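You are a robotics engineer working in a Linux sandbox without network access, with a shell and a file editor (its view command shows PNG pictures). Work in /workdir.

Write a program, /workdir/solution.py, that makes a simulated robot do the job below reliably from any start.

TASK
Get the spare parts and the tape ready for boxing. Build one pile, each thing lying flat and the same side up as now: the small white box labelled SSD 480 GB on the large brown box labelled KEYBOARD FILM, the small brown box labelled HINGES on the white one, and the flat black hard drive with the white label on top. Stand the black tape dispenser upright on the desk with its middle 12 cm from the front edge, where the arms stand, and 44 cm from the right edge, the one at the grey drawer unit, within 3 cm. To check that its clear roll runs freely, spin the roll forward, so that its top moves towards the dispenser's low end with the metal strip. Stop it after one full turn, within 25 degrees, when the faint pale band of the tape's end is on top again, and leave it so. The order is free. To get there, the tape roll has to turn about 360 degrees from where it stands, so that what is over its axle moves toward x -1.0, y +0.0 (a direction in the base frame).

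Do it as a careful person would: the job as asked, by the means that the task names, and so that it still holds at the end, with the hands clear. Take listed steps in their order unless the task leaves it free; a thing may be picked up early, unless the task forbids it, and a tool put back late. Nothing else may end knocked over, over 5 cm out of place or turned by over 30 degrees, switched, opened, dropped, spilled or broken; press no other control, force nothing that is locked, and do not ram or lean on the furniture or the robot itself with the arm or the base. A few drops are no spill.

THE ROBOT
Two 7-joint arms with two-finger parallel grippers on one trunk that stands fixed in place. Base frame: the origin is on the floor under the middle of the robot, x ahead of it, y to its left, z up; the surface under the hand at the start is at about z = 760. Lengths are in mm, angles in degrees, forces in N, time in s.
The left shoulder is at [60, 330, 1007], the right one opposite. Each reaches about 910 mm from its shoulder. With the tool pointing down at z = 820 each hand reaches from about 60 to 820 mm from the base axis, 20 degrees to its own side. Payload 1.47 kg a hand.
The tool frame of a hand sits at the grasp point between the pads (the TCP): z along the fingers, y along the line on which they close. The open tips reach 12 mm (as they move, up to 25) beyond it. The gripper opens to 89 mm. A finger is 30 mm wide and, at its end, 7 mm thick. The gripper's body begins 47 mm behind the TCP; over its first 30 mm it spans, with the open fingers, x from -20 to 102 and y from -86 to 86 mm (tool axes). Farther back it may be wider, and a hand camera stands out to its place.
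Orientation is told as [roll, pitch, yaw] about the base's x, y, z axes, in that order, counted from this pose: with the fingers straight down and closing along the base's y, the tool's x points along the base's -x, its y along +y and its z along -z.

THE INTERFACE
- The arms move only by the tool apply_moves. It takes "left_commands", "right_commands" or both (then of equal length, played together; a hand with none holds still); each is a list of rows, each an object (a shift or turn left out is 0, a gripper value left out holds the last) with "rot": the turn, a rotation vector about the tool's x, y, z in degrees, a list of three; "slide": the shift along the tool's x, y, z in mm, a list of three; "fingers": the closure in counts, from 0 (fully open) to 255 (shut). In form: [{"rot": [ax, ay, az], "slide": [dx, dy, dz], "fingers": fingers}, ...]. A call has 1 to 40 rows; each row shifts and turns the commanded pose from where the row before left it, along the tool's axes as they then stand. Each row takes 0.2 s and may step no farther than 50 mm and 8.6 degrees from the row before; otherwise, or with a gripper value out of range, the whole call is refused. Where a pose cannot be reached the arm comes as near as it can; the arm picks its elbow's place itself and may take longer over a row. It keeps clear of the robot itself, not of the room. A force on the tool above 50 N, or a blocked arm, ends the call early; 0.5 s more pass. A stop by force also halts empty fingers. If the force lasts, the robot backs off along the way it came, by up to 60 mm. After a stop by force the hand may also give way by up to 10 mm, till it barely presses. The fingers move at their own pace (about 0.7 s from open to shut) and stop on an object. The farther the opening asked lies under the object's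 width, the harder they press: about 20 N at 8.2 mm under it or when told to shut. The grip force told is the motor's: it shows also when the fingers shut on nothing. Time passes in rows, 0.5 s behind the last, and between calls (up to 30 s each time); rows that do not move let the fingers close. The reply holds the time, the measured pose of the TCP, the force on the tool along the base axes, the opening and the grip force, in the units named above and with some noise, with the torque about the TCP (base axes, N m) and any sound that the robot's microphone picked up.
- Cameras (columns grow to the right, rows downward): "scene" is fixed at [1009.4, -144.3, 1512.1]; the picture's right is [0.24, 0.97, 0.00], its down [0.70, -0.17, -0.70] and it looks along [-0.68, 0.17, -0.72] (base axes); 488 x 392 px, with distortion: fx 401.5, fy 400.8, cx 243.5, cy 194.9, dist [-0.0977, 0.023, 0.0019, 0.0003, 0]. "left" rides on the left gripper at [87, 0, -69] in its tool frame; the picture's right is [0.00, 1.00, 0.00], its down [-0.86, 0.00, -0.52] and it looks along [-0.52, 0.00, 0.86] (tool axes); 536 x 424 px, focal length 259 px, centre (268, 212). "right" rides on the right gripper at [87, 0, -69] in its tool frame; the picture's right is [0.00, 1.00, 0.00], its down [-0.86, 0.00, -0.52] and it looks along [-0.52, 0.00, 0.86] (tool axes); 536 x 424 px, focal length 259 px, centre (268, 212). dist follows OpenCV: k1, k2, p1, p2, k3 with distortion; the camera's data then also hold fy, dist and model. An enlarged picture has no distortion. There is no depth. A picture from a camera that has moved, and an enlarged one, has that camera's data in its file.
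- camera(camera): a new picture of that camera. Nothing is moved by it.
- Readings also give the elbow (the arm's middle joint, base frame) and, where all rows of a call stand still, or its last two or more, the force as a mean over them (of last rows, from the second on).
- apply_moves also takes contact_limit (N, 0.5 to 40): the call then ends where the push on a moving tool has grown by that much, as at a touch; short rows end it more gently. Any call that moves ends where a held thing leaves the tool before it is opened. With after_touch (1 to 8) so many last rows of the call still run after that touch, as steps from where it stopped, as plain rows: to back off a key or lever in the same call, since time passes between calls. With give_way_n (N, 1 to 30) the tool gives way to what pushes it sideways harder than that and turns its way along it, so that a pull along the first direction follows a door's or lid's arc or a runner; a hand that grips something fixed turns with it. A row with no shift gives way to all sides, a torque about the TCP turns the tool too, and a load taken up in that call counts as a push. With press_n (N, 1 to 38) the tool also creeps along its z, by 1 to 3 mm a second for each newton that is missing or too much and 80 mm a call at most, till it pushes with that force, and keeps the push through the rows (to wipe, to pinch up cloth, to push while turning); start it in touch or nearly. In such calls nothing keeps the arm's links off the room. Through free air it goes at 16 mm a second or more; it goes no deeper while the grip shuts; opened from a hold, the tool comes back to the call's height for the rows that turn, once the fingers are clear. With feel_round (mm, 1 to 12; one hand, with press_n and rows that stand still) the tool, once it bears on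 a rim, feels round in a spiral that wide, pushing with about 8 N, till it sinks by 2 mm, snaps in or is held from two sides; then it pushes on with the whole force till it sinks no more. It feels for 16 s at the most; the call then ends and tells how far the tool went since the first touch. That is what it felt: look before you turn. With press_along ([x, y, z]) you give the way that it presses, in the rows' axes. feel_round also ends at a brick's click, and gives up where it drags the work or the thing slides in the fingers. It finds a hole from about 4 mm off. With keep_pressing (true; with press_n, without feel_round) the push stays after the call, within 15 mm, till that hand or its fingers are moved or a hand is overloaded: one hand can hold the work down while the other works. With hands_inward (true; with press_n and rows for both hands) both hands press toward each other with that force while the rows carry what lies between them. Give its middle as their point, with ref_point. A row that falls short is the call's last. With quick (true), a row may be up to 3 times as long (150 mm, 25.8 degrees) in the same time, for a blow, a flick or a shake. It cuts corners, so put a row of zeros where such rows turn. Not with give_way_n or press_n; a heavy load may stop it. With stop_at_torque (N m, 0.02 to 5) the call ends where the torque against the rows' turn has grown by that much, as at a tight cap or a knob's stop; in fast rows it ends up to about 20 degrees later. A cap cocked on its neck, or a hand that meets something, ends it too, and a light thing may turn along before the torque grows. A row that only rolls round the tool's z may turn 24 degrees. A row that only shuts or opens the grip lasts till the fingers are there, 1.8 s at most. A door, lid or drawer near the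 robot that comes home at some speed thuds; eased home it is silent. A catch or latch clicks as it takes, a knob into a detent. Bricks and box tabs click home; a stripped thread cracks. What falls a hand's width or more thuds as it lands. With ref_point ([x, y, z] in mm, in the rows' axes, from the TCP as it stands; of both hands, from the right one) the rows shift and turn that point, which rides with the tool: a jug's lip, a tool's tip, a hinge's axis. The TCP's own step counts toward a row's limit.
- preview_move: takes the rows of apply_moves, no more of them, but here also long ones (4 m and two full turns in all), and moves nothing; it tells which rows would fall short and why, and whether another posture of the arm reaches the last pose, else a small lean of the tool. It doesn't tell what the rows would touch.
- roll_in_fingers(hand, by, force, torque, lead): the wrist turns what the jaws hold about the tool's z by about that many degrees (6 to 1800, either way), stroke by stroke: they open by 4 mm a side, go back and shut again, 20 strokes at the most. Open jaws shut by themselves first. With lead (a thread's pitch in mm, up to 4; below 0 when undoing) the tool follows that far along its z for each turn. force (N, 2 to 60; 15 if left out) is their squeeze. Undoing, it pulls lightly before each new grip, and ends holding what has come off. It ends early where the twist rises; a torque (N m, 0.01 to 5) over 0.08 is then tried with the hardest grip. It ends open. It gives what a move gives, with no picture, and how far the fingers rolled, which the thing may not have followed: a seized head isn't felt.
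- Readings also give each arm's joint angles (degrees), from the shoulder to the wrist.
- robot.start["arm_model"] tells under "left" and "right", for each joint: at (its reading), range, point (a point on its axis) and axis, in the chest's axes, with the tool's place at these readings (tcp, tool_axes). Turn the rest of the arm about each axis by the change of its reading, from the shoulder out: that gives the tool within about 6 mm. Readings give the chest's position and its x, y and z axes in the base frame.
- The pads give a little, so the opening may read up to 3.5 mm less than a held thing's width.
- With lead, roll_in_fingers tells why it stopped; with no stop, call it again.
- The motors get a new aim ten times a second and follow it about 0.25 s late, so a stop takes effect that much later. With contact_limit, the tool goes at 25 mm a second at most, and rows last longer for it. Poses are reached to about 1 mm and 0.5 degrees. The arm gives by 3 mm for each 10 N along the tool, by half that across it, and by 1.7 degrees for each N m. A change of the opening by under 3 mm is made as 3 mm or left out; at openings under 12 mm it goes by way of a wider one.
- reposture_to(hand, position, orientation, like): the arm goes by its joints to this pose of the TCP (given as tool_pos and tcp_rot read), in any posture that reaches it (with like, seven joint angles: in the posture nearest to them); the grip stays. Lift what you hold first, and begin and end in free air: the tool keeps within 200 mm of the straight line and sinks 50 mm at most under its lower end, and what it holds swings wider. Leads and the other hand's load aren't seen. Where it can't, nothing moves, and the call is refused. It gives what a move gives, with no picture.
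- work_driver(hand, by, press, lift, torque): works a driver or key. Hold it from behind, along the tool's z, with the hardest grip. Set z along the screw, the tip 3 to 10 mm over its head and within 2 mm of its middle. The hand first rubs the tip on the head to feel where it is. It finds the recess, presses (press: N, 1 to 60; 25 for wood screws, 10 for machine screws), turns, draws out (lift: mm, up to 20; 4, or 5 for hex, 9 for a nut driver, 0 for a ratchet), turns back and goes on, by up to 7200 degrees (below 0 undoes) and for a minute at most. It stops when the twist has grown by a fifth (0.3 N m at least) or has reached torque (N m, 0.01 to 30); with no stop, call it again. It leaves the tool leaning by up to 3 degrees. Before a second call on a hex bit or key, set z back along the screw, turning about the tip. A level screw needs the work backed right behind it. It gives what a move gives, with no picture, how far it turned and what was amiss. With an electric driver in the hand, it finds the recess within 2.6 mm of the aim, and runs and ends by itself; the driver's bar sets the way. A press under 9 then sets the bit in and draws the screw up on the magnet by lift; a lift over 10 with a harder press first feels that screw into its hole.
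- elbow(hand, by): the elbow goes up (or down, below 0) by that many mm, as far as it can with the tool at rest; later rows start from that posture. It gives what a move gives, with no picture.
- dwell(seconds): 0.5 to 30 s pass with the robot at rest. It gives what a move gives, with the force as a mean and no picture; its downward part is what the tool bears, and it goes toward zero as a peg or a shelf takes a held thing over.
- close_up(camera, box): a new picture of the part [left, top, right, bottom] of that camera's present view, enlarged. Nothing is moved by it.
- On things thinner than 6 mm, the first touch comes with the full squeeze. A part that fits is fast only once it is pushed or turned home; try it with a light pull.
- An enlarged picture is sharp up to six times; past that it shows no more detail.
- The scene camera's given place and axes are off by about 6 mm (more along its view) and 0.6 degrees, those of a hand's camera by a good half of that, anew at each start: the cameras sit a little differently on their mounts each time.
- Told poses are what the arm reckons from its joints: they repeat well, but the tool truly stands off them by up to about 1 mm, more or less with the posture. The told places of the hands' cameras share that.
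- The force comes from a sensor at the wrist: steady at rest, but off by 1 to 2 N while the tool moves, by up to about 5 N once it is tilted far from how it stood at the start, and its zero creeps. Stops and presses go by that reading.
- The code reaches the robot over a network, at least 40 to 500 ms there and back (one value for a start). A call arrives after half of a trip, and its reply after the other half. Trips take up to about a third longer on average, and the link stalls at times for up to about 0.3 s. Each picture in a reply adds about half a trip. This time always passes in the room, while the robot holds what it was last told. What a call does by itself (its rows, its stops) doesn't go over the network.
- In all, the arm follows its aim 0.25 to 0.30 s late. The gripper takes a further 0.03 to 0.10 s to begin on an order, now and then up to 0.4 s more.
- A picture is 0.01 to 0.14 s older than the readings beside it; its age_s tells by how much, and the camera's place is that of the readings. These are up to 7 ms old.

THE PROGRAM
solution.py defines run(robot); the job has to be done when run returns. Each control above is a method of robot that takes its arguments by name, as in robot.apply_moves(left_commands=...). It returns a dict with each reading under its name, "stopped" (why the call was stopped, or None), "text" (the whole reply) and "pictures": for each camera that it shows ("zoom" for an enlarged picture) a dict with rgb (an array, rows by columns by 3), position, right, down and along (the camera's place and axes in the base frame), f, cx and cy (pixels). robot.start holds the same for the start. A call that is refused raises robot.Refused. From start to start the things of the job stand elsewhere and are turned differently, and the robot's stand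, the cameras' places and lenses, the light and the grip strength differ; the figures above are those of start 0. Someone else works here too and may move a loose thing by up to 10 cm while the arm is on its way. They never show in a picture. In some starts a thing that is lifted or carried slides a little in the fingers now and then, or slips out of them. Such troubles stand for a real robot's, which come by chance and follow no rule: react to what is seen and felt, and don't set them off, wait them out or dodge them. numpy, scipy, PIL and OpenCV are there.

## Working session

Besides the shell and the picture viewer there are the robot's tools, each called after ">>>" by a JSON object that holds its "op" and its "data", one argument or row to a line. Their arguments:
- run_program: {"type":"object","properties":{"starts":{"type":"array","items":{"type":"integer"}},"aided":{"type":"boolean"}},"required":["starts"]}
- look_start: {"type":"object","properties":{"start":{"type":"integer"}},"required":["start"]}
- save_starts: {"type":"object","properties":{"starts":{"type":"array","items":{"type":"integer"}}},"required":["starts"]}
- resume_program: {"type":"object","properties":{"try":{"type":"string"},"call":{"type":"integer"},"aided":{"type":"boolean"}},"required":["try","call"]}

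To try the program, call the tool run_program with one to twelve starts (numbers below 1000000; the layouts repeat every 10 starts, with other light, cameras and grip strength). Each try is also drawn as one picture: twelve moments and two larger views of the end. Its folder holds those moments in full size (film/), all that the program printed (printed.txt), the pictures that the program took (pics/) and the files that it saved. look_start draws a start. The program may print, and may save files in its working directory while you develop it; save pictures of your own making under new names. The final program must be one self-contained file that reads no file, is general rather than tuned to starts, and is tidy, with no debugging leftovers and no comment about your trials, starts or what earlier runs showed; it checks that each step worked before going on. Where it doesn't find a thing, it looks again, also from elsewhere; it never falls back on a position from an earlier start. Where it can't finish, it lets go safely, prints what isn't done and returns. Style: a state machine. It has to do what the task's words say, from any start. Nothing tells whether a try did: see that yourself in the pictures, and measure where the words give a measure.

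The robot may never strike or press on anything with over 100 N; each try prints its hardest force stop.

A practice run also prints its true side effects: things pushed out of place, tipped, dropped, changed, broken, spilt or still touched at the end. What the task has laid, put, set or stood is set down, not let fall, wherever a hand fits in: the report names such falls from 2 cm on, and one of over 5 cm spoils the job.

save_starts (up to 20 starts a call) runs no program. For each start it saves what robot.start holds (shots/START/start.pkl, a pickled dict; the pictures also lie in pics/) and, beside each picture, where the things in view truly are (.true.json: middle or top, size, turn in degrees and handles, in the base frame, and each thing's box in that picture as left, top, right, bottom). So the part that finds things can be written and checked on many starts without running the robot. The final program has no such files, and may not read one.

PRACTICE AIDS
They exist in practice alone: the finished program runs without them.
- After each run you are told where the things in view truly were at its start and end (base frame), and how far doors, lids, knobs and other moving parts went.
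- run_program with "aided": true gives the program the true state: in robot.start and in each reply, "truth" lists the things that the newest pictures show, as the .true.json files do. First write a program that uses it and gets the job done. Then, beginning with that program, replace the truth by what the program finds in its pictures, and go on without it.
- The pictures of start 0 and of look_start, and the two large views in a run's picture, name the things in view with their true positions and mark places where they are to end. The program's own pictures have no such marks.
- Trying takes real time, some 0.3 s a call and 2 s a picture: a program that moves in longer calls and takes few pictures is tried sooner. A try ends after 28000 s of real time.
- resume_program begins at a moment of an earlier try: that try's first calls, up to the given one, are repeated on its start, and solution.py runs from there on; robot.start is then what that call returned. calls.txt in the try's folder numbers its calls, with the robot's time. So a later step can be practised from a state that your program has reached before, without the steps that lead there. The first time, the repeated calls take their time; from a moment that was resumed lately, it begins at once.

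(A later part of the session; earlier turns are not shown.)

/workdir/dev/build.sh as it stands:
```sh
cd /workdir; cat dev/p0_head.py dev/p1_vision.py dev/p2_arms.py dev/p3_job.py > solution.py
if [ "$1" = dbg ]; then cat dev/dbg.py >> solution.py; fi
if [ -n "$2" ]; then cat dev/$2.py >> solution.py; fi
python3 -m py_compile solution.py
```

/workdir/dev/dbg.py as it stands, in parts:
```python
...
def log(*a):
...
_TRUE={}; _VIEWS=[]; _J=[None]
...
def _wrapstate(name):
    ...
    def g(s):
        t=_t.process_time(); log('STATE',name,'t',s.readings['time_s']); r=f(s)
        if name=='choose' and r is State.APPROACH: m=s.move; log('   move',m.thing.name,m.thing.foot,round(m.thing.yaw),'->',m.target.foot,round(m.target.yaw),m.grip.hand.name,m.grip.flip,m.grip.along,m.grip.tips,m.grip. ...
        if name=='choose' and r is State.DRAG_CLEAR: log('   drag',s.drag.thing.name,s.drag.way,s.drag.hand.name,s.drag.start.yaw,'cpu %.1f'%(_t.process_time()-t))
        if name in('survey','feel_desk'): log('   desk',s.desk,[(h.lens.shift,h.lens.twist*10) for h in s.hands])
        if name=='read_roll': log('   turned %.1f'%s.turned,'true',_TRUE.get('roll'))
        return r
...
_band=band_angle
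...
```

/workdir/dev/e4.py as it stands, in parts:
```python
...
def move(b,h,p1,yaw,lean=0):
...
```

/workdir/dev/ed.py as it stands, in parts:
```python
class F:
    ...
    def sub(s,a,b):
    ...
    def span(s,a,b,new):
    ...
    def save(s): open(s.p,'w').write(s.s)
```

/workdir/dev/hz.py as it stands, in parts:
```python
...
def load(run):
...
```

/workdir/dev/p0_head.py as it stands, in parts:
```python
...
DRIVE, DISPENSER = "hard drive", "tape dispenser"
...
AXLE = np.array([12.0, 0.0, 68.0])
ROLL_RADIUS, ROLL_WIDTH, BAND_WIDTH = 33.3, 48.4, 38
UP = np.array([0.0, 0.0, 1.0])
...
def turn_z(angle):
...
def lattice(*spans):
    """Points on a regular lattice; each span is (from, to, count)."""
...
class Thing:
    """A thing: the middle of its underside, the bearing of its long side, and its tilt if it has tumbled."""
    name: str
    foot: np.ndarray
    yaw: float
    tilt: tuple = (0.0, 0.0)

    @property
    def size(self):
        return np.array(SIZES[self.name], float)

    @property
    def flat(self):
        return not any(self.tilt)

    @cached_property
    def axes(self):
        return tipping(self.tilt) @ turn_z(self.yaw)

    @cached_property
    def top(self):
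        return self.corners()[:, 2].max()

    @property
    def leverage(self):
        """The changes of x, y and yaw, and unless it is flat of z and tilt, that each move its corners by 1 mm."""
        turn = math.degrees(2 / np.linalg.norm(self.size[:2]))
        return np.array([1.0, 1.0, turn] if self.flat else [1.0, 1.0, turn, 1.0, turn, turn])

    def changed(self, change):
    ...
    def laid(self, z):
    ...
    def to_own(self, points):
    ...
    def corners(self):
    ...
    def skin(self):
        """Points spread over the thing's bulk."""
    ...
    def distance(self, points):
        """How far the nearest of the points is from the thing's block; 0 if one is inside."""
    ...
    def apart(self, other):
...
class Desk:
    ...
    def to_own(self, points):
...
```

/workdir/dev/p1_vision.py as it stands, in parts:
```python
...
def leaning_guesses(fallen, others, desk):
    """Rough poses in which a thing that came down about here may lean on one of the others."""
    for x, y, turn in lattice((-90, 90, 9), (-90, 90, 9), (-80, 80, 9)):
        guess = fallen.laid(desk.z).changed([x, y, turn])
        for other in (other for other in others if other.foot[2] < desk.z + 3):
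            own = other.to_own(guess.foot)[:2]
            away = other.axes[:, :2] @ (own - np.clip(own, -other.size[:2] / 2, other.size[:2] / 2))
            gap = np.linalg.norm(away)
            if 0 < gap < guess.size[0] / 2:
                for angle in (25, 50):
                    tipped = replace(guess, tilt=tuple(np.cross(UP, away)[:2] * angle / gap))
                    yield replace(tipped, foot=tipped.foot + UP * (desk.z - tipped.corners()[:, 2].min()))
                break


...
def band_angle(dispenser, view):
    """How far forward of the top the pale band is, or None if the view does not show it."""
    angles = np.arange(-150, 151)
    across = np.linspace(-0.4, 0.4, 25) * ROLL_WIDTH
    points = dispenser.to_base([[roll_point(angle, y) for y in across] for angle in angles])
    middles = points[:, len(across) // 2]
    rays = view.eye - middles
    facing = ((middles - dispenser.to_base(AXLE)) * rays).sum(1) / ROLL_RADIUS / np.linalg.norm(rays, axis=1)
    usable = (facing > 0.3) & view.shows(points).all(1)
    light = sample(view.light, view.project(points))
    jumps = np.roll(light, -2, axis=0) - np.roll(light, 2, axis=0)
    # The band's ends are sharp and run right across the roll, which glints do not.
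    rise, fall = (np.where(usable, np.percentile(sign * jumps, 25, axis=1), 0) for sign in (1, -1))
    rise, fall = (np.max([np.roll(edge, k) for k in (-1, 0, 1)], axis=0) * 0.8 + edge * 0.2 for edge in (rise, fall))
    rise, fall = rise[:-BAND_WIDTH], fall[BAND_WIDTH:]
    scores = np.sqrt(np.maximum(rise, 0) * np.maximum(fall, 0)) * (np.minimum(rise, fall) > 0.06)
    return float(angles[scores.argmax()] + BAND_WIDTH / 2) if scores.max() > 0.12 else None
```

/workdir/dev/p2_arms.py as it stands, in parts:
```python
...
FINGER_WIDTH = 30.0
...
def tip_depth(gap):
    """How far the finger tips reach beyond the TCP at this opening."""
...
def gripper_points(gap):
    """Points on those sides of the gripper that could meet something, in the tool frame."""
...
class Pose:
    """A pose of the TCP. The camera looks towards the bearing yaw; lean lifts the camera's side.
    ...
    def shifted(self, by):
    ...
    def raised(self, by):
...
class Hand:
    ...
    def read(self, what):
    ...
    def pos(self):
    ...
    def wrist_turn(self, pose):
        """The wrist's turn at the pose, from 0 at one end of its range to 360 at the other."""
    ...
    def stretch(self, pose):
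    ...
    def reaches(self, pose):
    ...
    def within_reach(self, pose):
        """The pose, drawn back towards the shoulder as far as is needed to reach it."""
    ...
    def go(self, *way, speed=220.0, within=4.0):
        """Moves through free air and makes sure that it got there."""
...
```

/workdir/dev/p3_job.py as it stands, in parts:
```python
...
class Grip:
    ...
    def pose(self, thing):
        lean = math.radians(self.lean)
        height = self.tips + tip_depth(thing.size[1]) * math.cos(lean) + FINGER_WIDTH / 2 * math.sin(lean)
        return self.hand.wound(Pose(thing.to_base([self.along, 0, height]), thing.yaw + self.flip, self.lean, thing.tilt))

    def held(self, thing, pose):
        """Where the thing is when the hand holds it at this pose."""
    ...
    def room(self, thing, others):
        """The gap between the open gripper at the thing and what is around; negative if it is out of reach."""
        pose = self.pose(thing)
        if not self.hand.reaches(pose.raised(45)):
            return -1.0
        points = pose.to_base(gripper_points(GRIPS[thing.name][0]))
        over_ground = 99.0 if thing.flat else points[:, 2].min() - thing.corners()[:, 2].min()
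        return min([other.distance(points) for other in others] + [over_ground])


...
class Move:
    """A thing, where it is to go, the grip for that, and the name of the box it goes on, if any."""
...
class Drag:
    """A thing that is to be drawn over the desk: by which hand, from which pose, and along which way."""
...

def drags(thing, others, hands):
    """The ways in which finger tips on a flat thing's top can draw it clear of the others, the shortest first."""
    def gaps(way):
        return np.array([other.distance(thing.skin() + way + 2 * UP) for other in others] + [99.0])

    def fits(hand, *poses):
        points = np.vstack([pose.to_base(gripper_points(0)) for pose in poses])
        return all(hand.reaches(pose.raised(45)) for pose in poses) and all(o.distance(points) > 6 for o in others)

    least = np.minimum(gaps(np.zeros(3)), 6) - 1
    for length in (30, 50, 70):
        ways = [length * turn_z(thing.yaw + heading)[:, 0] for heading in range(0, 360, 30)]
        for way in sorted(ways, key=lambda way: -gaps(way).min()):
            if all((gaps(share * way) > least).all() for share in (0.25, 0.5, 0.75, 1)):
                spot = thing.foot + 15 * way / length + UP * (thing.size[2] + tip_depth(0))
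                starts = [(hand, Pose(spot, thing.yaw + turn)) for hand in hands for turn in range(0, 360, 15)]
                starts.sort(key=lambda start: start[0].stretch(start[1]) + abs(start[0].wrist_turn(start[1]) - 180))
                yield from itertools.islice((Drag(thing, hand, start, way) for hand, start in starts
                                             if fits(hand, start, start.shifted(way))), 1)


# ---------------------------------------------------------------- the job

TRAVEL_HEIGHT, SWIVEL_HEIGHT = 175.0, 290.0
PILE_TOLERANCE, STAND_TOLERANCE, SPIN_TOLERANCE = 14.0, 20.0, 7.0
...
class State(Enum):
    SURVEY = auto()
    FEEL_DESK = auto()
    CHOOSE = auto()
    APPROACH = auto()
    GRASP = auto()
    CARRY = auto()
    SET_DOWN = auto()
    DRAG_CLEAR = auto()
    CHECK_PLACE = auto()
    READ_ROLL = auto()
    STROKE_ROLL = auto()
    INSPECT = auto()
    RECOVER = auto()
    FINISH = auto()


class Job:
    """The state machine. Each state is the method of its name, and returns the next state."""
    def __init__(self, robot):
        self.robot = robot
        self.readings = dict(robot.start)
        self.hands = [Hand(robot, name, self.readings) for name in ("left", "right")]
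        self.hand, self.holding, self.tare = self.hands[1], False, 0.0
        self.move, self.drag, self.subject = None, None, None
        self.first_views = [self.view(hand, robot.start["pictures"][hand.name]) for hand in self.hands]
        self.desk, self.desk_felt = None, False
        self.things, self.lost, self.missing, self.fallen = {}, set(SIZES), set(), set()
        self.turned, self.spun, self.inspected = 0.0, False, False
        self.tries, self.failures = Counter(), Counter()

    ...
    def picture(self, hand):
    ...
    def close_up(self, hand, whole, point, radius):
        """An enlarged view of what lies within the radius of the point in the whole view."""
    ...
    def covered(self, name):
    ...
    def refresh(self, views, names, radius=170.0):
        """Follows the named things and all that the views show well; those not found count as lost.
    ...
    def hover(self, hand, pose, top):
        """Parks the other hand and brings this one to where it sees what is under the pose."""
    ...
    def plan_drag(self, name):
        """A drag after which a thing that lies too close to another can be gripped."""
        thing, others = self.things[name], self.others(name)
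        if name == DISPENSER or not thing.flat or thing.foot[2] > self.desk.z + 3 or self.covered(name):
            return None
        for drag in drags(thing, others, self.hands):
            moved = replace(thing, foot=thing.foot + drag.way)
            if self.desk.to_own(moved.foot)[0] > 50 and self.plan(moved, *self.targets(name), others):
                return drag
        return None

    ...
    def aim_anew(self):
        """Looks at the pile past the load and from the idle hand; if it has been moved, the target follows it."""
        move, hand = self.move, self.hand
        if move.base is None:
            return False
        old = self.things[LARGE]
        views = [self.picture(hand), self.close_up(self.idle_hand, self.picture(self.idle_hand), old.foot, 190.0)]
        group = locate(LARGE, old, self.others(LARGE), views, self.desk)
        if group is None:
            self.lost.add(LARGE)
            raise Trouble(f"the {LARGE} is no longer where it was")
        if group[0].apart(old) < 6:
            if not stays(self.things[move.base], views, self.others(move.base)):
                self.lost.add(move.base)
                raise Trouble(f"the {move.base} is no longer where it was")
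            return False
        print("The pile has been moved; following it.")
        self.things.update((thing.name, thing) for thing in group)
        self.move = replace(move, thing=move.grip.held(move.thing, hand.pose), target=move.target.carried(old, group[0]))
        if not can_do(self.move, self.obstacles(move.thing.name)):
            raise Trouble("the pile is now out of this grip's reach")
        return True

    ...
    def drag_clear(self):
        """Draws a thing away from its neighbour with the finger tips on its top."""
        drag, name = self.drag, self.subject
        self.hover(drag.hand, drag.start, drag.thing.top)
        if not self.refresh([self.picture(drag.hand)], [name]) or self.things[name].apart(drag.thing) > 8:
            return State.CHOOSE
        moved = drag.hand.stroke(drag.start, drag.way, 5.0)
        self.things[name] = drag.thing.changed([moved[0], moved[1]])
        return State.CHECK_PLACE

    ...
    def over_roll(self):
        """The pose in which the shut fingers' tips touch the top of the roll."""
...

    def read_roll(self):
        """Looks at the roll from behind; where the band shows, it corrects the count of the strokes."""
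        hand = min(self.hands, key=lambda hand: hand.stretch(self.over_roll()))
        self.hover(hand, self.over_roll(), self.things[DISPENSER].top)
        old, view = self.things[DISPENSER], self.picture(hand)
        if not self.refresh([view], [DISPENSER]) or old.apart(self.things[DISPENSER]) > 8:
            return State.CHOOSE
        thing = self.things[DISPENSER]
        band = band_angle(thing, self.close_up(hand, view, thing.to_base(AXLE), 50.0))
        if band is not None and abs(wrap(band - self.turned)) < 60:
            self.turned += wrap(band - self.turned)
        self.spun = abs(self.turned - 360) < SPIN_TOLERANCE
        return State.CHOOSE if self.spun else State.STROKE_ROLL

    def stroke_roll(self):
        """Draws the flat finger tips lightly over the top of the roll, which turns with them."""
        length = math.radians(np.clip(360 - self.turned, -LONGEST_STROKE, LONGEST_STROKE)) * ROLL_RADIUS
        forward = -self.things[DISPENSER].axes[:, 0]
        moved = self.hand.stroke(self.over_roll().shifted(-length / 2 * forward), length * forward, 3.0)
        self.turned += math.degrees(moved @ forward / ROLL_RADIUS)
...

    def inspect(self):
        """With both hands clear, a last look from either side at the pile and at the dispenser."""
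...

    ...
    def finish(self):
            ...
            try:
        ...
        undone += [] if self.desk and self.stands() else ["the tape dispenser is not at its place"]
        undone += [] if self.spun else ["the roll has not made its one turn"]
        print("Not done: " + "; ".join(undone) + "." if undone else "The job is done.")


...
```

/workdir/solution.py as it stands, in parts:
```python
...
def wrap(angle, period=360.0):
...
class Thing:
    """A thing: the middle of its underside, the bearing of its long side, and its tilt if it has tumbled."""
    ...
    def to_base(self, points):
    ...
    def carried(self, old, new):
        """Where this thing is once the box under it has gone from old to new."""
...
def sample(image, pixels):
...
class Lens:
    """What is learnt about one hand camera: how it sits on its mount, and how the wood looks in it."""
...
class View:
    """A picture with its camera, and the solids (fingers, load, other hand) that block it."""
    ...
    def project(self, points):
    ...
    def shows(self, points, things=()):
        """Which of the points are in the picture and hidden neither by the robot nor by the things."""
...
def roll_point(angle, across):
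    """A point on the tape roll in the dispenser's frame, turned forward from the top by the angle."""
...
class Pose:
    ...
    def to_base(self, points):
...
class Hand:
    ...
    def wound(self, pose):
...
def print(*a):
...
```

View /tmp/b.png

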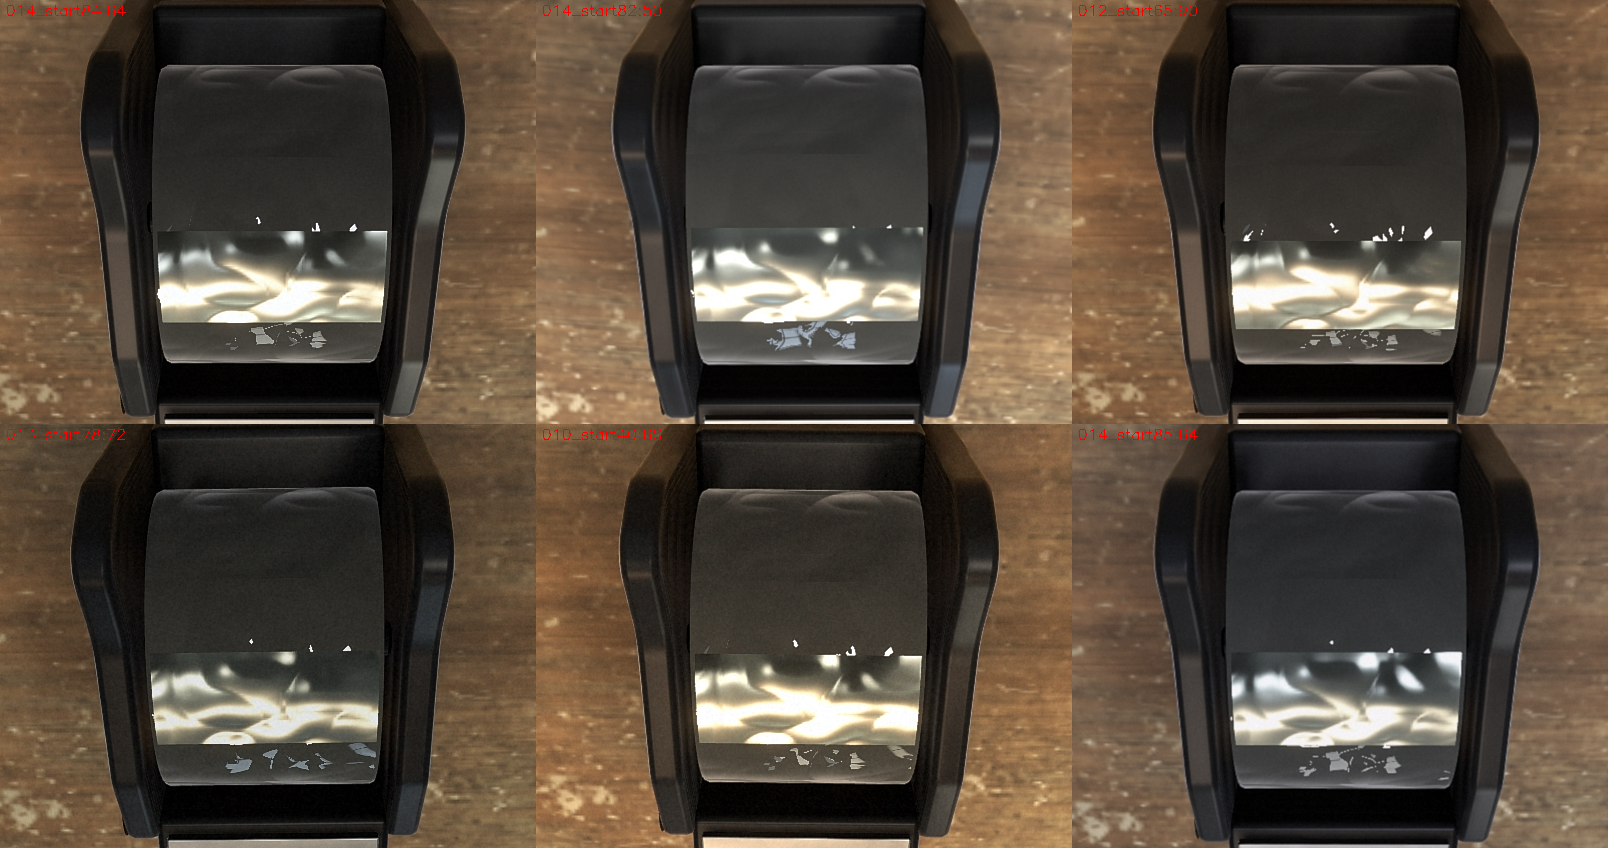

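```bash
cd /workdir && sh dev/build.sh && cp solution.py /tmp/sol_plain.py && cat > dev/t_band.py <<'E'
import sys,glob,pickle,numpy as np,os
sys.path.insert(0,'/tmp')
import importlib, sol_plain as S
cache='/tmp/bands.pkl'
if not os.path.exists(cache):
    out=[]
    for d in sorted(glob.glob('runs/0*_start*')):
        if not os.path.exists(d+'/views.pkl'): continue
        try: P=pickle.load(open(d+'/views.pkl','rb'))
        except Exception as e: continue
        for b in P.get('bands',[]):
            if len(b)<5 or b[3] is None: continue
            foot,yaw,i,true,turned=b
            pic,lid,solids,_=P['views'][i]
            out.append((d,foot,yaw,true,pic,P['lenses'][lid],solids))
    data=[]
    for d,foot,yaw,true,pic,L,solids in out:
        lens=S.Lens(); vars(lens).update(L); v=S.View(pic,lens,solids); disp=S.Thing(S.DISPENSER,foot,yaw)
        angles=np.arange(-150,151); across=np.linspace(-0.4,0.4,25)*S.ROLL_WIDTH
        points=disp.to_base([[S.roll_point(a,y) for y in across] for a in angles])
        m=points[:,12]; rays=v.eye-m
        facing=((m-disp.to_base(S.AXLE))*rays).sum(1)/S.ROLL_RADIUS/np.linalg.norm(rays,axis=1)
        usable=(facing>0.3)&v.shows(points).all(1)
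        data.append((d,true,usable,S.sample(v.light,v.project(points))))
    pickle.dump(data,open(cache,'wb'))
data=pickle.load(open(cache,'rb')); print(len(data))
W=38; angles=np.arange(-150,151)
def det(usable,light,pc,lo,thr):
    jumps=np.roll(light,-2,axis=0)-np.roll(light,2,axis=0)
    rise,fall=(np.where(usable,np.percentile(s*jumps,pc,axis=1),0) for s in (1,-1))
    rise,fall=(np.max([np.roll(e,k) for k in(-1,0,1)],axis=0)*0.8+e*0.2 for e in(rise,fall))
    rise,fall=rise[:-W],fall[W:]
    sc=np.sqrt(np.maximum(rise,0)*np.maximum(fall,0))*(np.minimum(rise,fall)>lo)
    return (angles[sc.argmax()]+W/2, sc.max())
for pc in (25,35,50,65):
  for lo in (0.02,0.04,0.06):
    good=[];bad=[];miss=0;n=0
    for d,true,u,l in data:
        a,s=det(u,l,pc,lo,0); t=S.wrap(true); vis=-45<t<12
        ok=abs(S.wrap(a-t))<7 and s>0
        if ok: good.append((s,vis))
        elif s>0: bad.append(s)
        n+=vis
    g=np.array([s for s,v in good if v]); bad=np.sort(bad)[::-1]
    print(pc,lo,'visible',n,'found',len(g),'score pct',np.percentile(g,[0,2,5,20,50]).round(2),'false top',bad[:5].round(2),len(bad))
E
python3 dev/t_band.py
```

```text
Traceback (most recent call last):
  File "/workdir/dev/t_band.py", line 11, in <module>
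    for b in P.get('bands',[]):
             ^^^^^
AttributeError: 'list' object has no attribute 'get'
```

```bash
cd /workdir && sed -i "s/        for b in P.get('bands',\[\]):/        for b in (P.get('bands',[]) if isinstance(P,dict) else []):/" dev/t_band.py && python3 dev/t_band.py
```

```text
565
25 0.02 visible 171 found 157 score pct [0.07 0.14 0.18 0.32 0.46] false top [0.1  0.09 0.09 0.08 0.08] 65
25 0.04 visible 171 found 154 score pct [0.11 0.18 0.19 0.33 0.46] false top [0.1  0.09 0.09 0.08 0.08] 19
25 0.06 visible 171 found 146 score pct [0.11 0.21 0.24 0.36 0.47] false top [0.1  0.09 0.09] 3
35 0.02 visible 171 found 165 score pct [0.05 0.13 0.2  0.37 0.49] false top [0.14 0.14 0.12 0.11 0.1 ] 150
35 0.04 visible 171 found 160 score pct [0.05 0.2  0.24 0.39 0.5 ] false top [0.14 0.14 0.12 0.11 0.1 ] 38
35 0.06 visible 171 found 158 score pct [0.13 0.22 0.27 0.4  0.51] false top [0.14 0.14 0.12 0.11 0.1 ] 16
50 0.02 visible 171 found 166 score pct [0.16 0.21 0.3  0.45 0.56] false top [0.2  0.18 0.18 0.17 0.16] 330
50 0.04 visible 171 found 167 score pct [0.07 0.2  0.29 0.44 0.56] false top [0.2  0.18 0.18 0.17 0.16] 163
50 0.06 visible 171 found 164 score pct [0.18 0.27 0.34 0.46 0.57] false top [0.2  0.18 0.18 0.17 0.16] 53
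65 0.02 visible 171 found 169 score pct [0.13 0.37 0.45 0.53 0.65] false top [0.36 0.3  0.26 0.26 0.24] 396
65 0.04 visible 171 found 169 score pct [0.13 0.37 0.45 0.53 0.65] false top [0.36 0.3  0.26 0.26 0.24] 378
65 0.06 visible 171 found 169 score pct [0.13 0.37 0.45 0.53 0.65] false top [0.36 0.3  0.26 0.26 0.24] 251
```

```bash
cd /workdir && cat >> dev/t_band.py <<'E'
print('---')
def det2(usable,light,cap):
    jumps=np.clip(np.roll(light,-2,axis=0)-np.roll(light,2,axis=0),-cap,cap).mean(1)*usable
    rise,fall=jumps,-jumps
    rise,fall=(np.max([np.roll(e,k) for k in(-1,0,1)],axis=0)*0.8+e*0.2 for e in(rise,fall))
    sc=np.sqrt(np.maximum(rise[:-W],0)*np.maximum(fall[W:],0))
    return (angles[sc.argmax()]+W/2, sc.max())
def det3(usable,light,cap):
    jumps=np.clip(np.roll(light,-2,axis=0)-np.roll(light,2,axis=0),-cap,cap).mean(1)*usable
    sc=np.minimum(jumps[:-W],-jumps[W:])
    return (angles[sc.argmax()]+W/2, sc.max())
def det4(usable,light,cap):
    jumps=np.clip(np.roll(light,-3,axis=0)-np.roll(light,3,axis=0),-cap,cap).mean(1)*usable
    sc=np.sqrt(np.maximum(jumps[:-W],0)*np.maximum(-jumps[W:],0))
    return (angles[sc.argmax()]+W/2, sc.max())
for f in det2,det3,det4:
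  for cap in (0.15,0.25,0.4,0.7,2):
    good=[];bad=[];n=0;err=[]
    for d,true,u,l in data:
        a,s=f(u,l,cap); t=S.wrap(true); vis=-45<t<12; s/=cap
        ok=abs(S.wrap(a-t))<7 and s>0
        if ok: good.append((s,vis)); err.append(a-t) if vis else 0
        elif s>0: bad.append(s)
        n+=vis
    g=np.array([s for s,v in good if v]); bad=np.sort(bad)[::-1]
    print(f.__name__,cap,'visible',n,'found',len(g),'low',np.sort(g)[:6].round(2),'med %.2f'%np.median(g),'false top',bad[:5].round(2),'err %.1f %.1f'%(np.mean(err),np.std(err)))
E
python3 dev/t_band.py | sed -n '/---/,$p'
```

```text
---
det2 0.15 visible 171 found 168 low [0.39 0.46 0.51 0.56 0.56 0.58] med 0.96 false top [0.79 0.7  0.69 0.69 0.68] err -1.8 1.2
det2 0.25 visible 171 found 168 low [0.34 0.41 0.5  0.5  0.51 0.53] med 0.93 false top [0.62 0.59 0.56 0.56 0.54] err -1.7 1.1
det2 0.4 visible 171 found 169 low [0.24 0.32 0.35 0.41 0.48 0.49] med 0.87 false top [0.49 0.49 0.46 0.43 0.43] err -1.7 1.0
det2 0.7 visible 171 found 169 low [0.26 0.29 0.3  0.36 0.37 0.4 ] med 0.72 false top [0.35 0.34 0.33 0.3  0.3 ] err -1.7 0.9
det2 2 visible 171 found 169 low [0.12 0.14 0.14 0.16 0.17 0.17] med 0.30 false top [0.14 0.12 0.12 0.12 0.11] err -1.5 1.0
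det3 0.15 visible 171 found 164 low [0.23 0.23 0.26 0.26 0.34 0.37] med 0.93 false top [0.71 0.6  0.59 0.59 0.58] err -2.0 1.0
det3 0.25 visible 171 found 166 low [0.16 0.2  0.21 0.25 0.25 0.32] med 0.87 false top [0.59 0.53 0.47 0.44 0.44] err -2.0 0.9
det3 0.4 visible 171 found 166 low [0.16 0.19 0.22 0.24 0.25 0.26] med 0.77 false top [0.44 0.37 0.37 0.36 0.34] err -1.9 0.8
det3 0.7 visible 171 found 167 low [0.1  0.14 0.16 0.18 0.19 0.21] med 0.54 false top [0.28 0.28 0.25 0.25 0.24] err -1.9 0.9
det3 2 visible 171 found 168 low [0.05 0.05 0.07 0.07 0.08 0.08] med 0.21 false top [0.11 0.11 0.11 0.11 0.1 ] err -1.7 1.0
det4 0.15 visible 171 found 168 low [0.46 0.48 0.49 0.56 0.57 0.6 ] med 0.96 false top [0.81 0.79 0.78 0.77 0.77] err -2.9 1.2
det4 0.25 visible 171 found 168 low [0.41 0.44 0.48 0.53 0.55 0.56] med 0.93 false top [0.66 0.65 0.64 0.64 0.59] err -2.7 1.2
det4 0.4 visible 171 found 168 low [0.38 0.39 0.43 0.51 0.52 0.52] med 0.87 false top [0.57 0.55 0.51 0.5  0.49] err -2.6 1.2
det4 0.7 visible 171 found 168 low [0.32 0.34 0.39 0.4  0.41 0.45] med 0.73 false top [0.43 0.39 0.38 0.38 0.37] err -2.4 1.1
det4 2 visible 171 found 168 low [0.15 0.15 0.16 0.17 0.17 0.18] med 0.30 false top [0.16 0.16 0.15 0.15 0.15] err -2.1 1.0
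```

```bash
cd /workdir && cat dev/ed.py && cp -r dev dev_bak2 && python3 - <<'E'
import sys; sys.path.insert(0,'dev')
from ed import F
f=F('p1_vision.py')
f.span('''    jumps = np.roll(light, -2, axis=0) - np.roll(light, 2, axis=0)
''','''if scores.max() > 0.12 else None
''','''    # The band's ends are sharp and run right across the roll, which glints do not.
    jumps = np.clip(np.roll(light, -2, axis=0) - np.roll(light, 2, axis=0), -0.7, 0.7).mean(1) * usable
    rise, fall = (0.8 * np.max([np.roll(edge, k) for k in (-1, 0, 1)], axis=0) + 0.2 * edge for edge in (jumps, -jumps))
    scores = np.sqrt(np.maximum(rise[:-BAND_WIDTH], 0) * np.maximum(fall[BAND_WIDTH:], 0))
    return float(angles[scores.argmax()] + BAND_WIDTH / 2) if scores.max() > 0.28 else None
''')
f.save()
E
tail -22 dev/p1_vision.py
```

```text
class F:
    def __init__(s,p): s.p='/workdir/dev/'+p; s.s=open(s.p).read()
    def sub(s,a,b):
        assert s.s.count(a)==1,(s.s.count(a),a); s.s=s.s.replace(a,b)
    def span(s,a,b,new):
        assert s.s.count(a)==1,(s.s.count(a),a); i=s.s.index(a); j=s.s.index(b,i); s.s=s.s[:i]+new+s.s[j:]
    def save(s): open(s.p,'w').write(s.s)
    """Whether the views, which need not show its top, still show the thing's edges where they should be."""
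    borne, visible, _ = edge_tally([fit_edges(thing, views, others, 3)], others, views)
    return borne >= 0.4 * visible


def band_angle(dispenser, view):
    """How far forward of the top the pale band is, or None if the view does not show it."""
    angles = np.arange(-150, 151)
    across = np.linspace(-0.4, 0.4, 25) * ROLL_WIDTH
    points = dispenser.to_base([[roll_point(angle, y) for y in across] for angle in angles])
    middles = points[:, len(across) // 2]
    rays = view.eye - middles
    facing = ((middles - dispenser.to_base(AXLE)) * rays).sum(1) / ROLL_RADIUS / np.linalg.norm(rays, axis=1)
    usable = (facing > 0.3) & view.shows(points).all(1)
    light = sample(view.light, view.project(points))
    # The band's ends are sharp and run right across the roll, which glints do not.
    jumps = np.clip(np.roll(light, -2, axis=0) - np.roll(light, 2, axis=0), -0.7, 0.7).mean(1) * usable
    rise, fall = (0.8 * np.max([np.roll(edge, k) for k in (-1, 0, 1)], axis=0) + 0.2 * edge for edge in (jumps, -jumps))
    scores = np.sqrt(np.maximum(rise[:-BAND_WIDTH], 0) * np.maximum(fall[BAND_WIDTH:], 0))
    return float(angles[scores.argmax()] + BAND_WIDTH / 2) if scores.max() > 0.28 else None
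if scores.max() > 0.12 else None
```

```bash
cd /workdir && sed -i '$d' dev/p1_vision.py && python3 - <<'E'
import sys; sys.path.insert(0,'dev')
from ed import F
f=F('p0_head.py')
f.sub('''    @property
    def leverage(self):''','''    @cached_property
    def bottom(self):
        return self.corners()[:, 2].min()

    @property
    def leverage(self):''')
f.save()
f=F('p1_vision.py')
f.sub("UP * (desk.z - tipped.corners()[:, 2].min()))","UP * (desk.z - tipped.bottom))")
f.save()
f=F('p3_job.py')
f.sub("points[:, 2].min() - thing.corners()[:, 2].min()","points[:, 2].min() - thing.bottom")
f.span('def drags(thing, others, hands):','''

# ---------------------------------------------------------------- the job''','''def tips_on(thing, spot, yaw):
    """The pose in which the shut finger tips rest on the thing's top over the spot."""
    pose = Pose(spot, yaw)
    tips = pose.to_base(lattice((-FINGER_WIDTH / 2, FINGER_WIDTH / 2, 2), (-7, 7, 2), (tip_depth(0), tip_depth(0), 1)))
    return pose.raised((thing.size[2] - thing.to_own(tips)[:, 2].min()) / thing.axes[2, 2])


def drags(thing, others, hands):
    """The ways in which finger tips on a thing's top can draw it clear of the others, the shortest first."""
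    def gaps(way):
        return np.array([other.distance(thing.skin() + way + 2 * UP) for other in others] + [99.0])

    def fits(hand, *poses):
        points = np.vstack([pose.to_base(gripper_points(0)) for pose in poses])
        return all(hand.reaches(pose.raised(45)) for pose in poses) and all(o.distance(points) > 6 for o in others)

    def effort(hand, pose):
        return hand.stretch(pose) + abs(hand.wrist_turn(pose) - 180) + 20 * pose.pos[2]

    least = np.minimum(gaps(np.zeros(3)), 6) - 1
    for length in (30, 50, 70, 90):
        ways = [length * turn_z(thing.yaw + heading)[:, 0] for heading in range(0, 360, 30)]
        for way in sorted(ways, key=lambda way: -gaps(way).min()):
            if all((gaps(share * way) > least).all() for share in (0.25, 0.5, 0.75, 1)):
                spot = thing.to_base(thing.size[2] * UP) + 15 * way / length
                poses = [tips_on(thing, spot, thing.yaw + turn) for turn in range(0, 360, 15)]
                starts = sorted(itertools.product(hands, poses), key=lambda start: effort(*start))
                yield from itertools.islice((Drag(thing, hand, start, way) for hand, start in starts
                                             if fits(hand, start, start.shifted(way))), 1)
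''')
f.span('''        """A drag after which a thing that lies too close''','''            if self.desk.to_own(moved.foot)[0] > 50''','''        """A drag after which a thing that lies too close to another, or leans on it, can be gripped."""
        thing, others = self.things[name], self.others(name)
        if name == DISPENSER or thing.bottom > self.desk.z + 8 or self.covered(name):
            return None
        for drag in drags(thing, others, self.hands):
            moved = thing.changed(drag.way[:2]).laid(self.desk.z)
''')
f.sub("drag.thing.changed([moved[0], moved[1]])","drag.thing.changed(moved[:2])")
f.sub('''    STROKE_ROLL = auto()
''','''    STROKE_ROLL = auto()
    SEEK_BAND = auto()
''')
f.sub("self.turned, self.spun, self.inspected = 0.0, False, False","self.turned, self.spun, self.band_seen, self.inspected = 0.0, False, False, False")
f.span('''    def read_roll(self):''','''    def stroke_roll(self):''','''    def count_by_band(self, view):
        """Where the band shows about as far round as the strokes add up to, it corrects their count."""
        thing = self.things[DISPENSER]
        band = band_angle(thing, self.close_up(self.hand, view, thing.to_base(AXLE), 50.0))
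        self.band_seen = band is not None and abs(wrap(band - self.turned)) < 60
        if self.band_seen:
            self.turned += wrap(band - self.turned)
        self.spun = abs(self.turned - 360) < SPIN_TOLERANCE

    def read_roll(self):
        """Looks from behind whether the dispenser is still in place, and how far its roll has turned."""
        hand = min(self.hands, key=lambda hand: hand.stretch(self.over_roll()))
        self.hover(hand, self.over_roll(), self.things[DISPENSER].top)
        old, view = self.things[DISPENSER], self.picture(hand)
        if not self.refresh([view], [DISPENSER]) or old.apart(self.things[DISPENSER]) > 8:
            return State.CHOOSE
        self.count_by_band(view)
        if not self.spun:
            return State.STROKE_ROLL
        return State.CHOOSE if self.band_seen else State.SEEK_BAND

''')
f.sub('''    def inspect(self):''','''    def seek_band(self):
        """The strokes add up to a full turn, but the band has not shown: looks for it from other places."""
        start, backward = self.hand.pose, self.things[DISPENSER].axes[:, 0]
        for by in (-40, 30):
            self.hand.go(self.hand.within_reach(start.shifted(by * backward)))
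            self.count_by_band(self.picture(self.hand))
            if self.band_seen:
                break
        return State.CHOOSE

    def inspect(self):''')
f.sub('''        undone += [] if self.spun else ["the roll has not made its one turn"]
''','''        undone += [] if self.spun else ["the roll has not made its one turn"]
        undone += [] if self.band_seen or not self.spun else ["the roll's band was not seen on top"]
''')
f.save()
f=F('dbg.py')
f.sub("if name=='read_roll':","if name in('read_roll','seek_band'):")
f.save()
E
cat > dev/fault2.py <<'E'

# ---- fault injection (development only): as fault.py, and the band is missed from the usual place
exec(open('/workdir/dev/fault.py').read()) if False else None
E
rm dev/fault2.py
cat > dev/extra_band.py <<'E'

_read0=Job.read_roll
def _read(s):
    r=_read0(s)
    if s.spun and not getattr(s,'_once',0):
        s._once=1; start,back=s.hand.pose,s.things[DISPENSER].axes[:,0]
        for by in (-60,-40,-20,30,50):
            s.hand.go(s.hand.within_reach(start.shifted(by*back))); t=s.things[DISPENSER]
            log('   SEEK',by,_band(t,s.close_up(s.hand,s.picture(s.hand),t.to_base(AXLE),50.0)),'true',_TRUE.get('roll'))
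        s.hand.go(start); s.band_seen=False
        return State.SEEK_BAND
    return r
Job.read_roll=_read
E
cat dev/fault.py dev/extra_band.py > dev/fault_band.py; sh dev/build.sh dbg fault_band; awk 'length>120{print FILENAME": "FNR": "length}' dev/p*.py
```

```text
dev/p3_job.py: 24: 122
dev/p3_job.py: 521: 121  File "solution.py", line 714
    if scores.max() > 0.12 else None
                           ^^^^
SyntaxError: invalid syntax
```

>>> {"op": "run_program", "data": {
  "starts": [75,76],
  "aided": true
}}

```text
start 75: the program crashed; ended at 0 s after 0 calls; force stops 0; side effects: none; picture: runs/015_start75/film.png
truly, at the start (base frame, mm): tape roll middle [710.0, -157.0, 828.0], turned to -0.0 degrees (shut 0.0, open 360.0); spares box middle [522.0, 332.0, 771.0], turned 151.0 degrees; spares box middle [693.0, 28.0, 782.0], turned 67.0 degrees; spares box middle [519.0, 77.0, 780.0], turned -133.0 degrees; hard drive middle [550.0, -199.0, 764.0], turned 165.0 degrees; tape dispenser middle [698.0, -157.0, 810.0], turned -90.0 degrees; bare desk edge top [575.0, -40.0, 760.0], turned -90.0 degrees
truly, at the end (base frame, mm): tape roll middle [710.0, -157.0, 828.0], turned to -0.0 degrees (shut 0.0, open 360.0); spares box middle [522.0, 332.0, 771.0], turned 151.0 degrees; spares box middle [693.0, 28.0, 782.0], turned 67.0 degrees; spares box middle [519.0, 77.0, 780.0], turned -133.0 degrees; hard drive middle [550.0, -199.0, 764.0], turned 165.0 degrees; tape dispenser middle [698.0, -157.0, 810.0], turned -90.0 degrees; bare desk edge top [575.0, -40.0, 760.0], turned -90.0 degrees
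truly, parts that move: tape roll turns from 0 (shut) to 360 (open) degrees: -0 at the start, -0 to -0 on the way, -0 at the end
Traceback (most recent call last):
  File "solution.py", line 714
    if scores.max() > 0.12 else None
                           ^^^^
SyntaxError: invalid syntax

start 76: the program crashed; ended at 0 s after 0 calls; force stops 0; side effects: none; picture: runs/015_start76/film.png
truly, at the start (base frame, mm): tape roll middle [669.0, -275.0, 828.0], turned to -0.0 degrees (shut 0.0, open 360.0); spares box middle [626.0, 235.0, 771.0], turned -53.0 degrees; spares box middle [601.0, 30.0, 782.0], turned 35.0 degrees; spares box middle [465.0, 220.0, 780.0], turned 41.0 degrees; hard drive middle [468.0, -224.0, 764.0], turned 57.0 degrees; tape dispenser middle [657.0, -275.0, 810.0], turned -90.0 degrees; bare desk edge top [525.0, -90.0, 760.0], turned -90.0 degrees; old toothbrush middle [810.0, -243.0, 773.0], turned 37.0 degrees; touchpad bracket middle [798.0, -48.0, 762.0], turned -94.0 degrees; keyboard ribbon middle [868.0, -185.0, 772.0], its own corners [[818.0, -172.0, 765.0], [818.0, -196.0, 769.0], [918.0, -199.0, 770.0], [920.0, -175.0, 770.0]], 100% lying open; laptop fan middle [749.0, -498.0, 772.0], turned to -0.0 degrees (shut 0.0, open 360.0); red precision screwdriver middle [891.0, -321.0, 769.0], turned 86.0 degrees; woven work mat middle [923.0, -200.0, 761.0], turned -92.0 degrees; laptop top case middle [933.0, -171.0, 768.0], turned -93.0 degrees
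truly, at the end (base frame, mm): tape roll middle [669.0, -275.0, 828.0], turned to -0.0 degrees (shut 0.0, open 360.0); spares box middle [626.0, 235.0, 771.0], turned -53.0 degrees; spares box middle [601.0, 30.0, 782.0], turned 35.0 degrees; spares box middle [465.0, 220.0, 780.0], turned 41.0 degrees; hard drive middle [468.0, -224.0, 764.0], turned 57.0 degrees; tape dispenser middle [657.0, -275.0, 810.0], turned -90.0 degrees; bare desk edge top [525.0, -90.0, 760.0], turned -90.0 degrees; old toothbrush middle [810.0, -243.0, 773.0], turned 37.0 degrees; touchpad bracket middle [798.0, -48.0, 762.0], turned -94.0 degrees; keyboard ribbon middle [868.0, -185.0, 772.0], its own corners [[818.0, -172.0, 765.0], [818.0, -196.0, 769.0], [918.0, -199.0, 770.0], [920.0, -175.0, 770.0]], 100% lying open; laptop fan middle [749.0, -498.0, 772.0], turned to -0.0 degrees (shut 0.0, open 360.0); red precision screwdriver middle [891.0, -321.0, 769.0], turned 86.0 degrees; woven work mat middle [923.0, -200.0, 761.0], turned -92.0 degrees; laptop top case middle [933.0, -171.0, 768.0], turned -93.0 degrees
truly, parts that move: tape roll turns from 0 (shut) to 360 (open) degrees: -0 at the start, -0 to -0 on the way, -0 at the end; laptop fan turns from 0 (shut) to 360 (open) degrees: -0 at the start, -0 to -0 on the way, -0 at the end
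Traceback (most recent call last):
  File "solution.py", line 714
    if scores.max() > 0.12 else None
                           ^^^^
SyntaxError: invalid syntax
```

```bash
cd /workdir && tail -4 dev/p1_vision.py | cat -A | cut -c1-80; python3 - <<'E'
import sys; sys.path.insert(0,'dev')
from ed import F
f=F('p1_vision.py'); f.sub("if scores.max() > 0.12 else None\n",""); f.s=f.s.rstrip('\n')+'\n\n'; f.save()
f=F('p3_job.py')
f.sub('''        return self.hand.wound(Pose(thing.to_base([self.along, 0, height]), thing.yaw + self.flip, self.lean, thing.tilt))
''','''        pos = thing.to_base([self.along, 0, height])
        return self.hand.wound(Pose(pos, thing.yaw + self.flip, self.lean, thing.tilt))
''')
f.sub('''        self.move = replace(move, thing=move.grip.held(move.thing, hand.pose), target=move.target.carried(old, group[0]))
''','''        self.move = Move(move.grip.held(move.thing, hand.pose), move.target.carried(old, group[0]), move.grip, move.base)
''') if False else f.sub('''        self.move = replace(move, thing=move.grip.held(move.thing, hand.pose), target=move.target.carried(old, group[0]))
''','''        self.move = replace(move, thing=move.grip.held(move.thing, hand.pose),
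                            target=move.target.carried(old, group[0]))
''')
f.save()
E
sh dev/build.sh dbg fault_band && echo OK; awk 'length>120{print FILENAME": "FNR": "length}' dev/p*.py; grep -n -B3 -A2 "^# ------" solution.py
```

```text
    rise, fall = (0.8 * np.max([np.roll(edge, k) for k in (-1, 0, 1)], axis=0) +
    scores = np.sqrt(np.maximum(rise[:-BAND_WIDTH], 0) * np.maximum(fall[BAND_WI
    return float(angles[scores.argmax()] + BAND_WIDTH / 2) if scores.max() > 0.2
if scores.max() > 0.12 else None$
OK
16-from scipy.optimize import least_squares
17-from scipy.spatial.transform import Rotation
18-
19:# ---------------------------------------------------------------- geometry
20-
21-LARGE, WHITE, SMALL = "KEYBOARD FILM box", "SSD box", "HINGES box"
--
172-        return (np.asarray(points, float) - self.corner) @ turn_z(self.yaw)
173-
174-
175:# ---------------------------------------------------------------- vision
176-
177-# Shares of a thing's edges that must show: to stop looking, to believe a new place, to keep the old one.
--
713-    return float(angles[scores.argmax()] + BAND_WIDTH / 2) if scores.max() > 0.28 else None
714-
715-
716:# ---------------------------------------------------------------- the arms
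717-
718-FULL_GAP, GAP_PER_COUNT = 88.8, 0.35
--
951-        return [points @ self.axes.T + self.pos for points in blocks]
952-
953-
954:# ---------------------------------------------------------------- planning
955-
956-# For each thing: the opening to come with, the height of the finger tips over its underside,
--
1094-                                             if fits(hand, start, start.shifted(way))), 1)
1095-
1096-
1097:# ---------------------------------------------------------------- the job
1098-
1099-TRAVEL_HEIGHT, SWIVEL_HEIGHT = 175.0, 290.0
```

>>> {"op": "run_program", "data": {
  "starts": [75,76],
  "aided": true
}}

```text
start 75: the program ran to its end; ended at 626 s after 352 calls; force stops 0; side effects: none; picture: runs/016_start75/film.png
truly, at the start (base frame, mm): tape roll middle [710.0, -157.0, 828.0], turned to -0.0 degrees (shut 0.0, open 360.0); spares box middle [522.0, 332.0, 771.0], turned 151.0 degrees; spares box middle [693.0, 28.0, 782.0], turned 67.0 degrees; spares box middle [519.0, 77.0, 780.0], turned -133.0 degrees; hard drive middle [550.0, -199.0, 764.0], turned 165.0 degrees; tape dispenser middle [698.0, -157.0, 810.0], turned -90.0 degrees; bare desk edge top [575.0, -40.0, 760.0], turned -90.0 degrees
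truly, at the end (base frame, mm): tape roll middle [584.0, -297.0, 828.0], turned to 357.7 degrees (shut 0.0, open 360.0); spares box middle [694.0, 30.0, 816.0], turned -113.0 degrees; spares box middle [693.0, 28.0, 782.0], turned 67.0 degrees; spares box middle [694.0, 28.0, 847.0], turned -112.0 degrees; hard drive middle [695.0, 28.0, 871.0], turned -112.0 degrees; tape dispenser middle [572.0, -297.0, 810.0], turned -90.0 degrees; bare desk edge top [575.0, -40.0, 760.0], turned -90.0 degrees
truly, parts that move: tape roll turns from 0 (shut) to 360 (open) degrees: -0 at the start, -0.2 to 366 on the way, 357.7 at the end; laptop fan turns from 0 (shut) to 360 (open) degrees: -0 at the start, -0 to -0 on the way, -0 at the end; laptop lid turns from 0 (shut) to 130 (open) degrees: 108.5 at the start, 108.5 to 108.5 on the way, 108.5 at the end; second tower drawer slides from 0 (shut) to 95 (open) mm: 56 at the start, 56 to 56 on the way, 56 at the end; third tower drawer slides from 0 (shut) to 95 (open) mm: 0 at the start, 0 to 0 on the way, 0 at the end; fourth tower drawer slides from 0 (shut) to 95 (open) mm: 0 at the start, 0 to 0 on the way, 0 at the end; top tower drawer slides from 0 (shut) to 95 (open) mm: 0 at the start, 0 to 0 on the way, 0 at the end
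CARRY: injected slip
CARRY: injected slip
CARRY: injected slip
The hard drive or a thing near it is not where it was; planning anew.
CARRY: the right hand was stopped: stopped in row 9 (right hand): the held thing left the tool; the commanded pose is now the measured one
The hard drive or a thing near it is not where it was; planning anew.
The tape dispenser or a thing near it is not where it was; planning anew.
CARRY: the right hand was stopped: stopped in row 4 (right hand): the held thing left the tool; the commanded pose is now the measured one
The job is done.

start 76: the program ran to its end; ended at 646 s after 356 calls; force stops 0; side effects: spares was pushed out of place; picture: runs/016_start76/film.png
truly, at the start (base frame, mm): tape roll middle [669.0, -275.0, 828.0], turned to -0.0 degrees (shut 0.0, open 360.0); spares box middle [626.0, 235.0, 771.0], turned -53.0 degrees; spares box middle [601.0, 30.0, 782.0], turned 35.0 degrees; spares box middle [465.0, 220.0, 780.0], turned 41.0 degrees; hard drive middle [468.0, -224.0, 764.0], turned 57.0 degrees; tape dispenser middle [657.0, -275.0, 810.0], turned -90.0 degrees; bare desk edge top [525.0, -90.0, 760.0], turned -90.0 degrees; old toothbrush middle [810.0, -243.0, 773.0], turned 37.0 degrees; touchpad bracket middle [798.0, -48.0, 762.0], turned -94.0 degrees; keyboard ribbon middle [868.0, -185.0, 772.0], its own corners [[818.0, -172.0, 765.0], [818.0, -196.0, 769.0], [918.0, -199.0, 770.0], [920.0, -175.0, 770.0]], 100% lying open; laptop fan middle [749.0, -498.0, 772.0], turned to -0.0 degrees (shut 0.0, open 360.0); red precision screwdriver middle [891.0, -321.0, 769.0], turned 86.0 degrees; woven work mat middle [923.0, -200.0, 761.0], turned -92.0 degrees; laptop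 top case middle [933.0, -171.0, 768.0], turned -93.0 degrees
truly, at the end (base frame, mm): tape roll middle [531.0, -352.0, 828.0], turned to 362.0 degrees (shut 0.0, open 360.0); spares box middle [563.0, -16.0, 816.0], turned 33.0 degrees; spares box middle [565.0, -15.0, 782.0], turned 32.0 degrees; spares box middle [561.0, -17.0, 847.0], turned 32.0 degrees; hard drive middle [563.0, -17.0, 871.0], turned -58.0 degrees; tape dispenser middle [519.0, -352.0, 810.0], turned -90.0 degrees; bare desk edge top [525.0, -90.0, 760.0], turned -90.0 degrees
truly, parts that move: tape roll turns from 0 (shut) to 360 (open) degrees: -0 at the start, -0.9 to 362 on the way, 362 at the end; laptop fan turns from 0 (shut) to 360 (open) degrees: -0 at the start, -0 to -0 on the way, -0 at the end; top tower drawer slides from 0 (shut) to 95 (open) mm: 0 at the start, 0 to 0 on the way, 0 at the end; laptop lid turns from 0 (shut) to 130 (open) degrees: 108.5 at the start, 108.5 to 108.5 on the way, 108.5 at the end
CARRY: injected slip
CARRY: injected slip
CARRY: injected slip
CARRY: the KEYBOARD FILM box is no longer where it was
The job is done.
```

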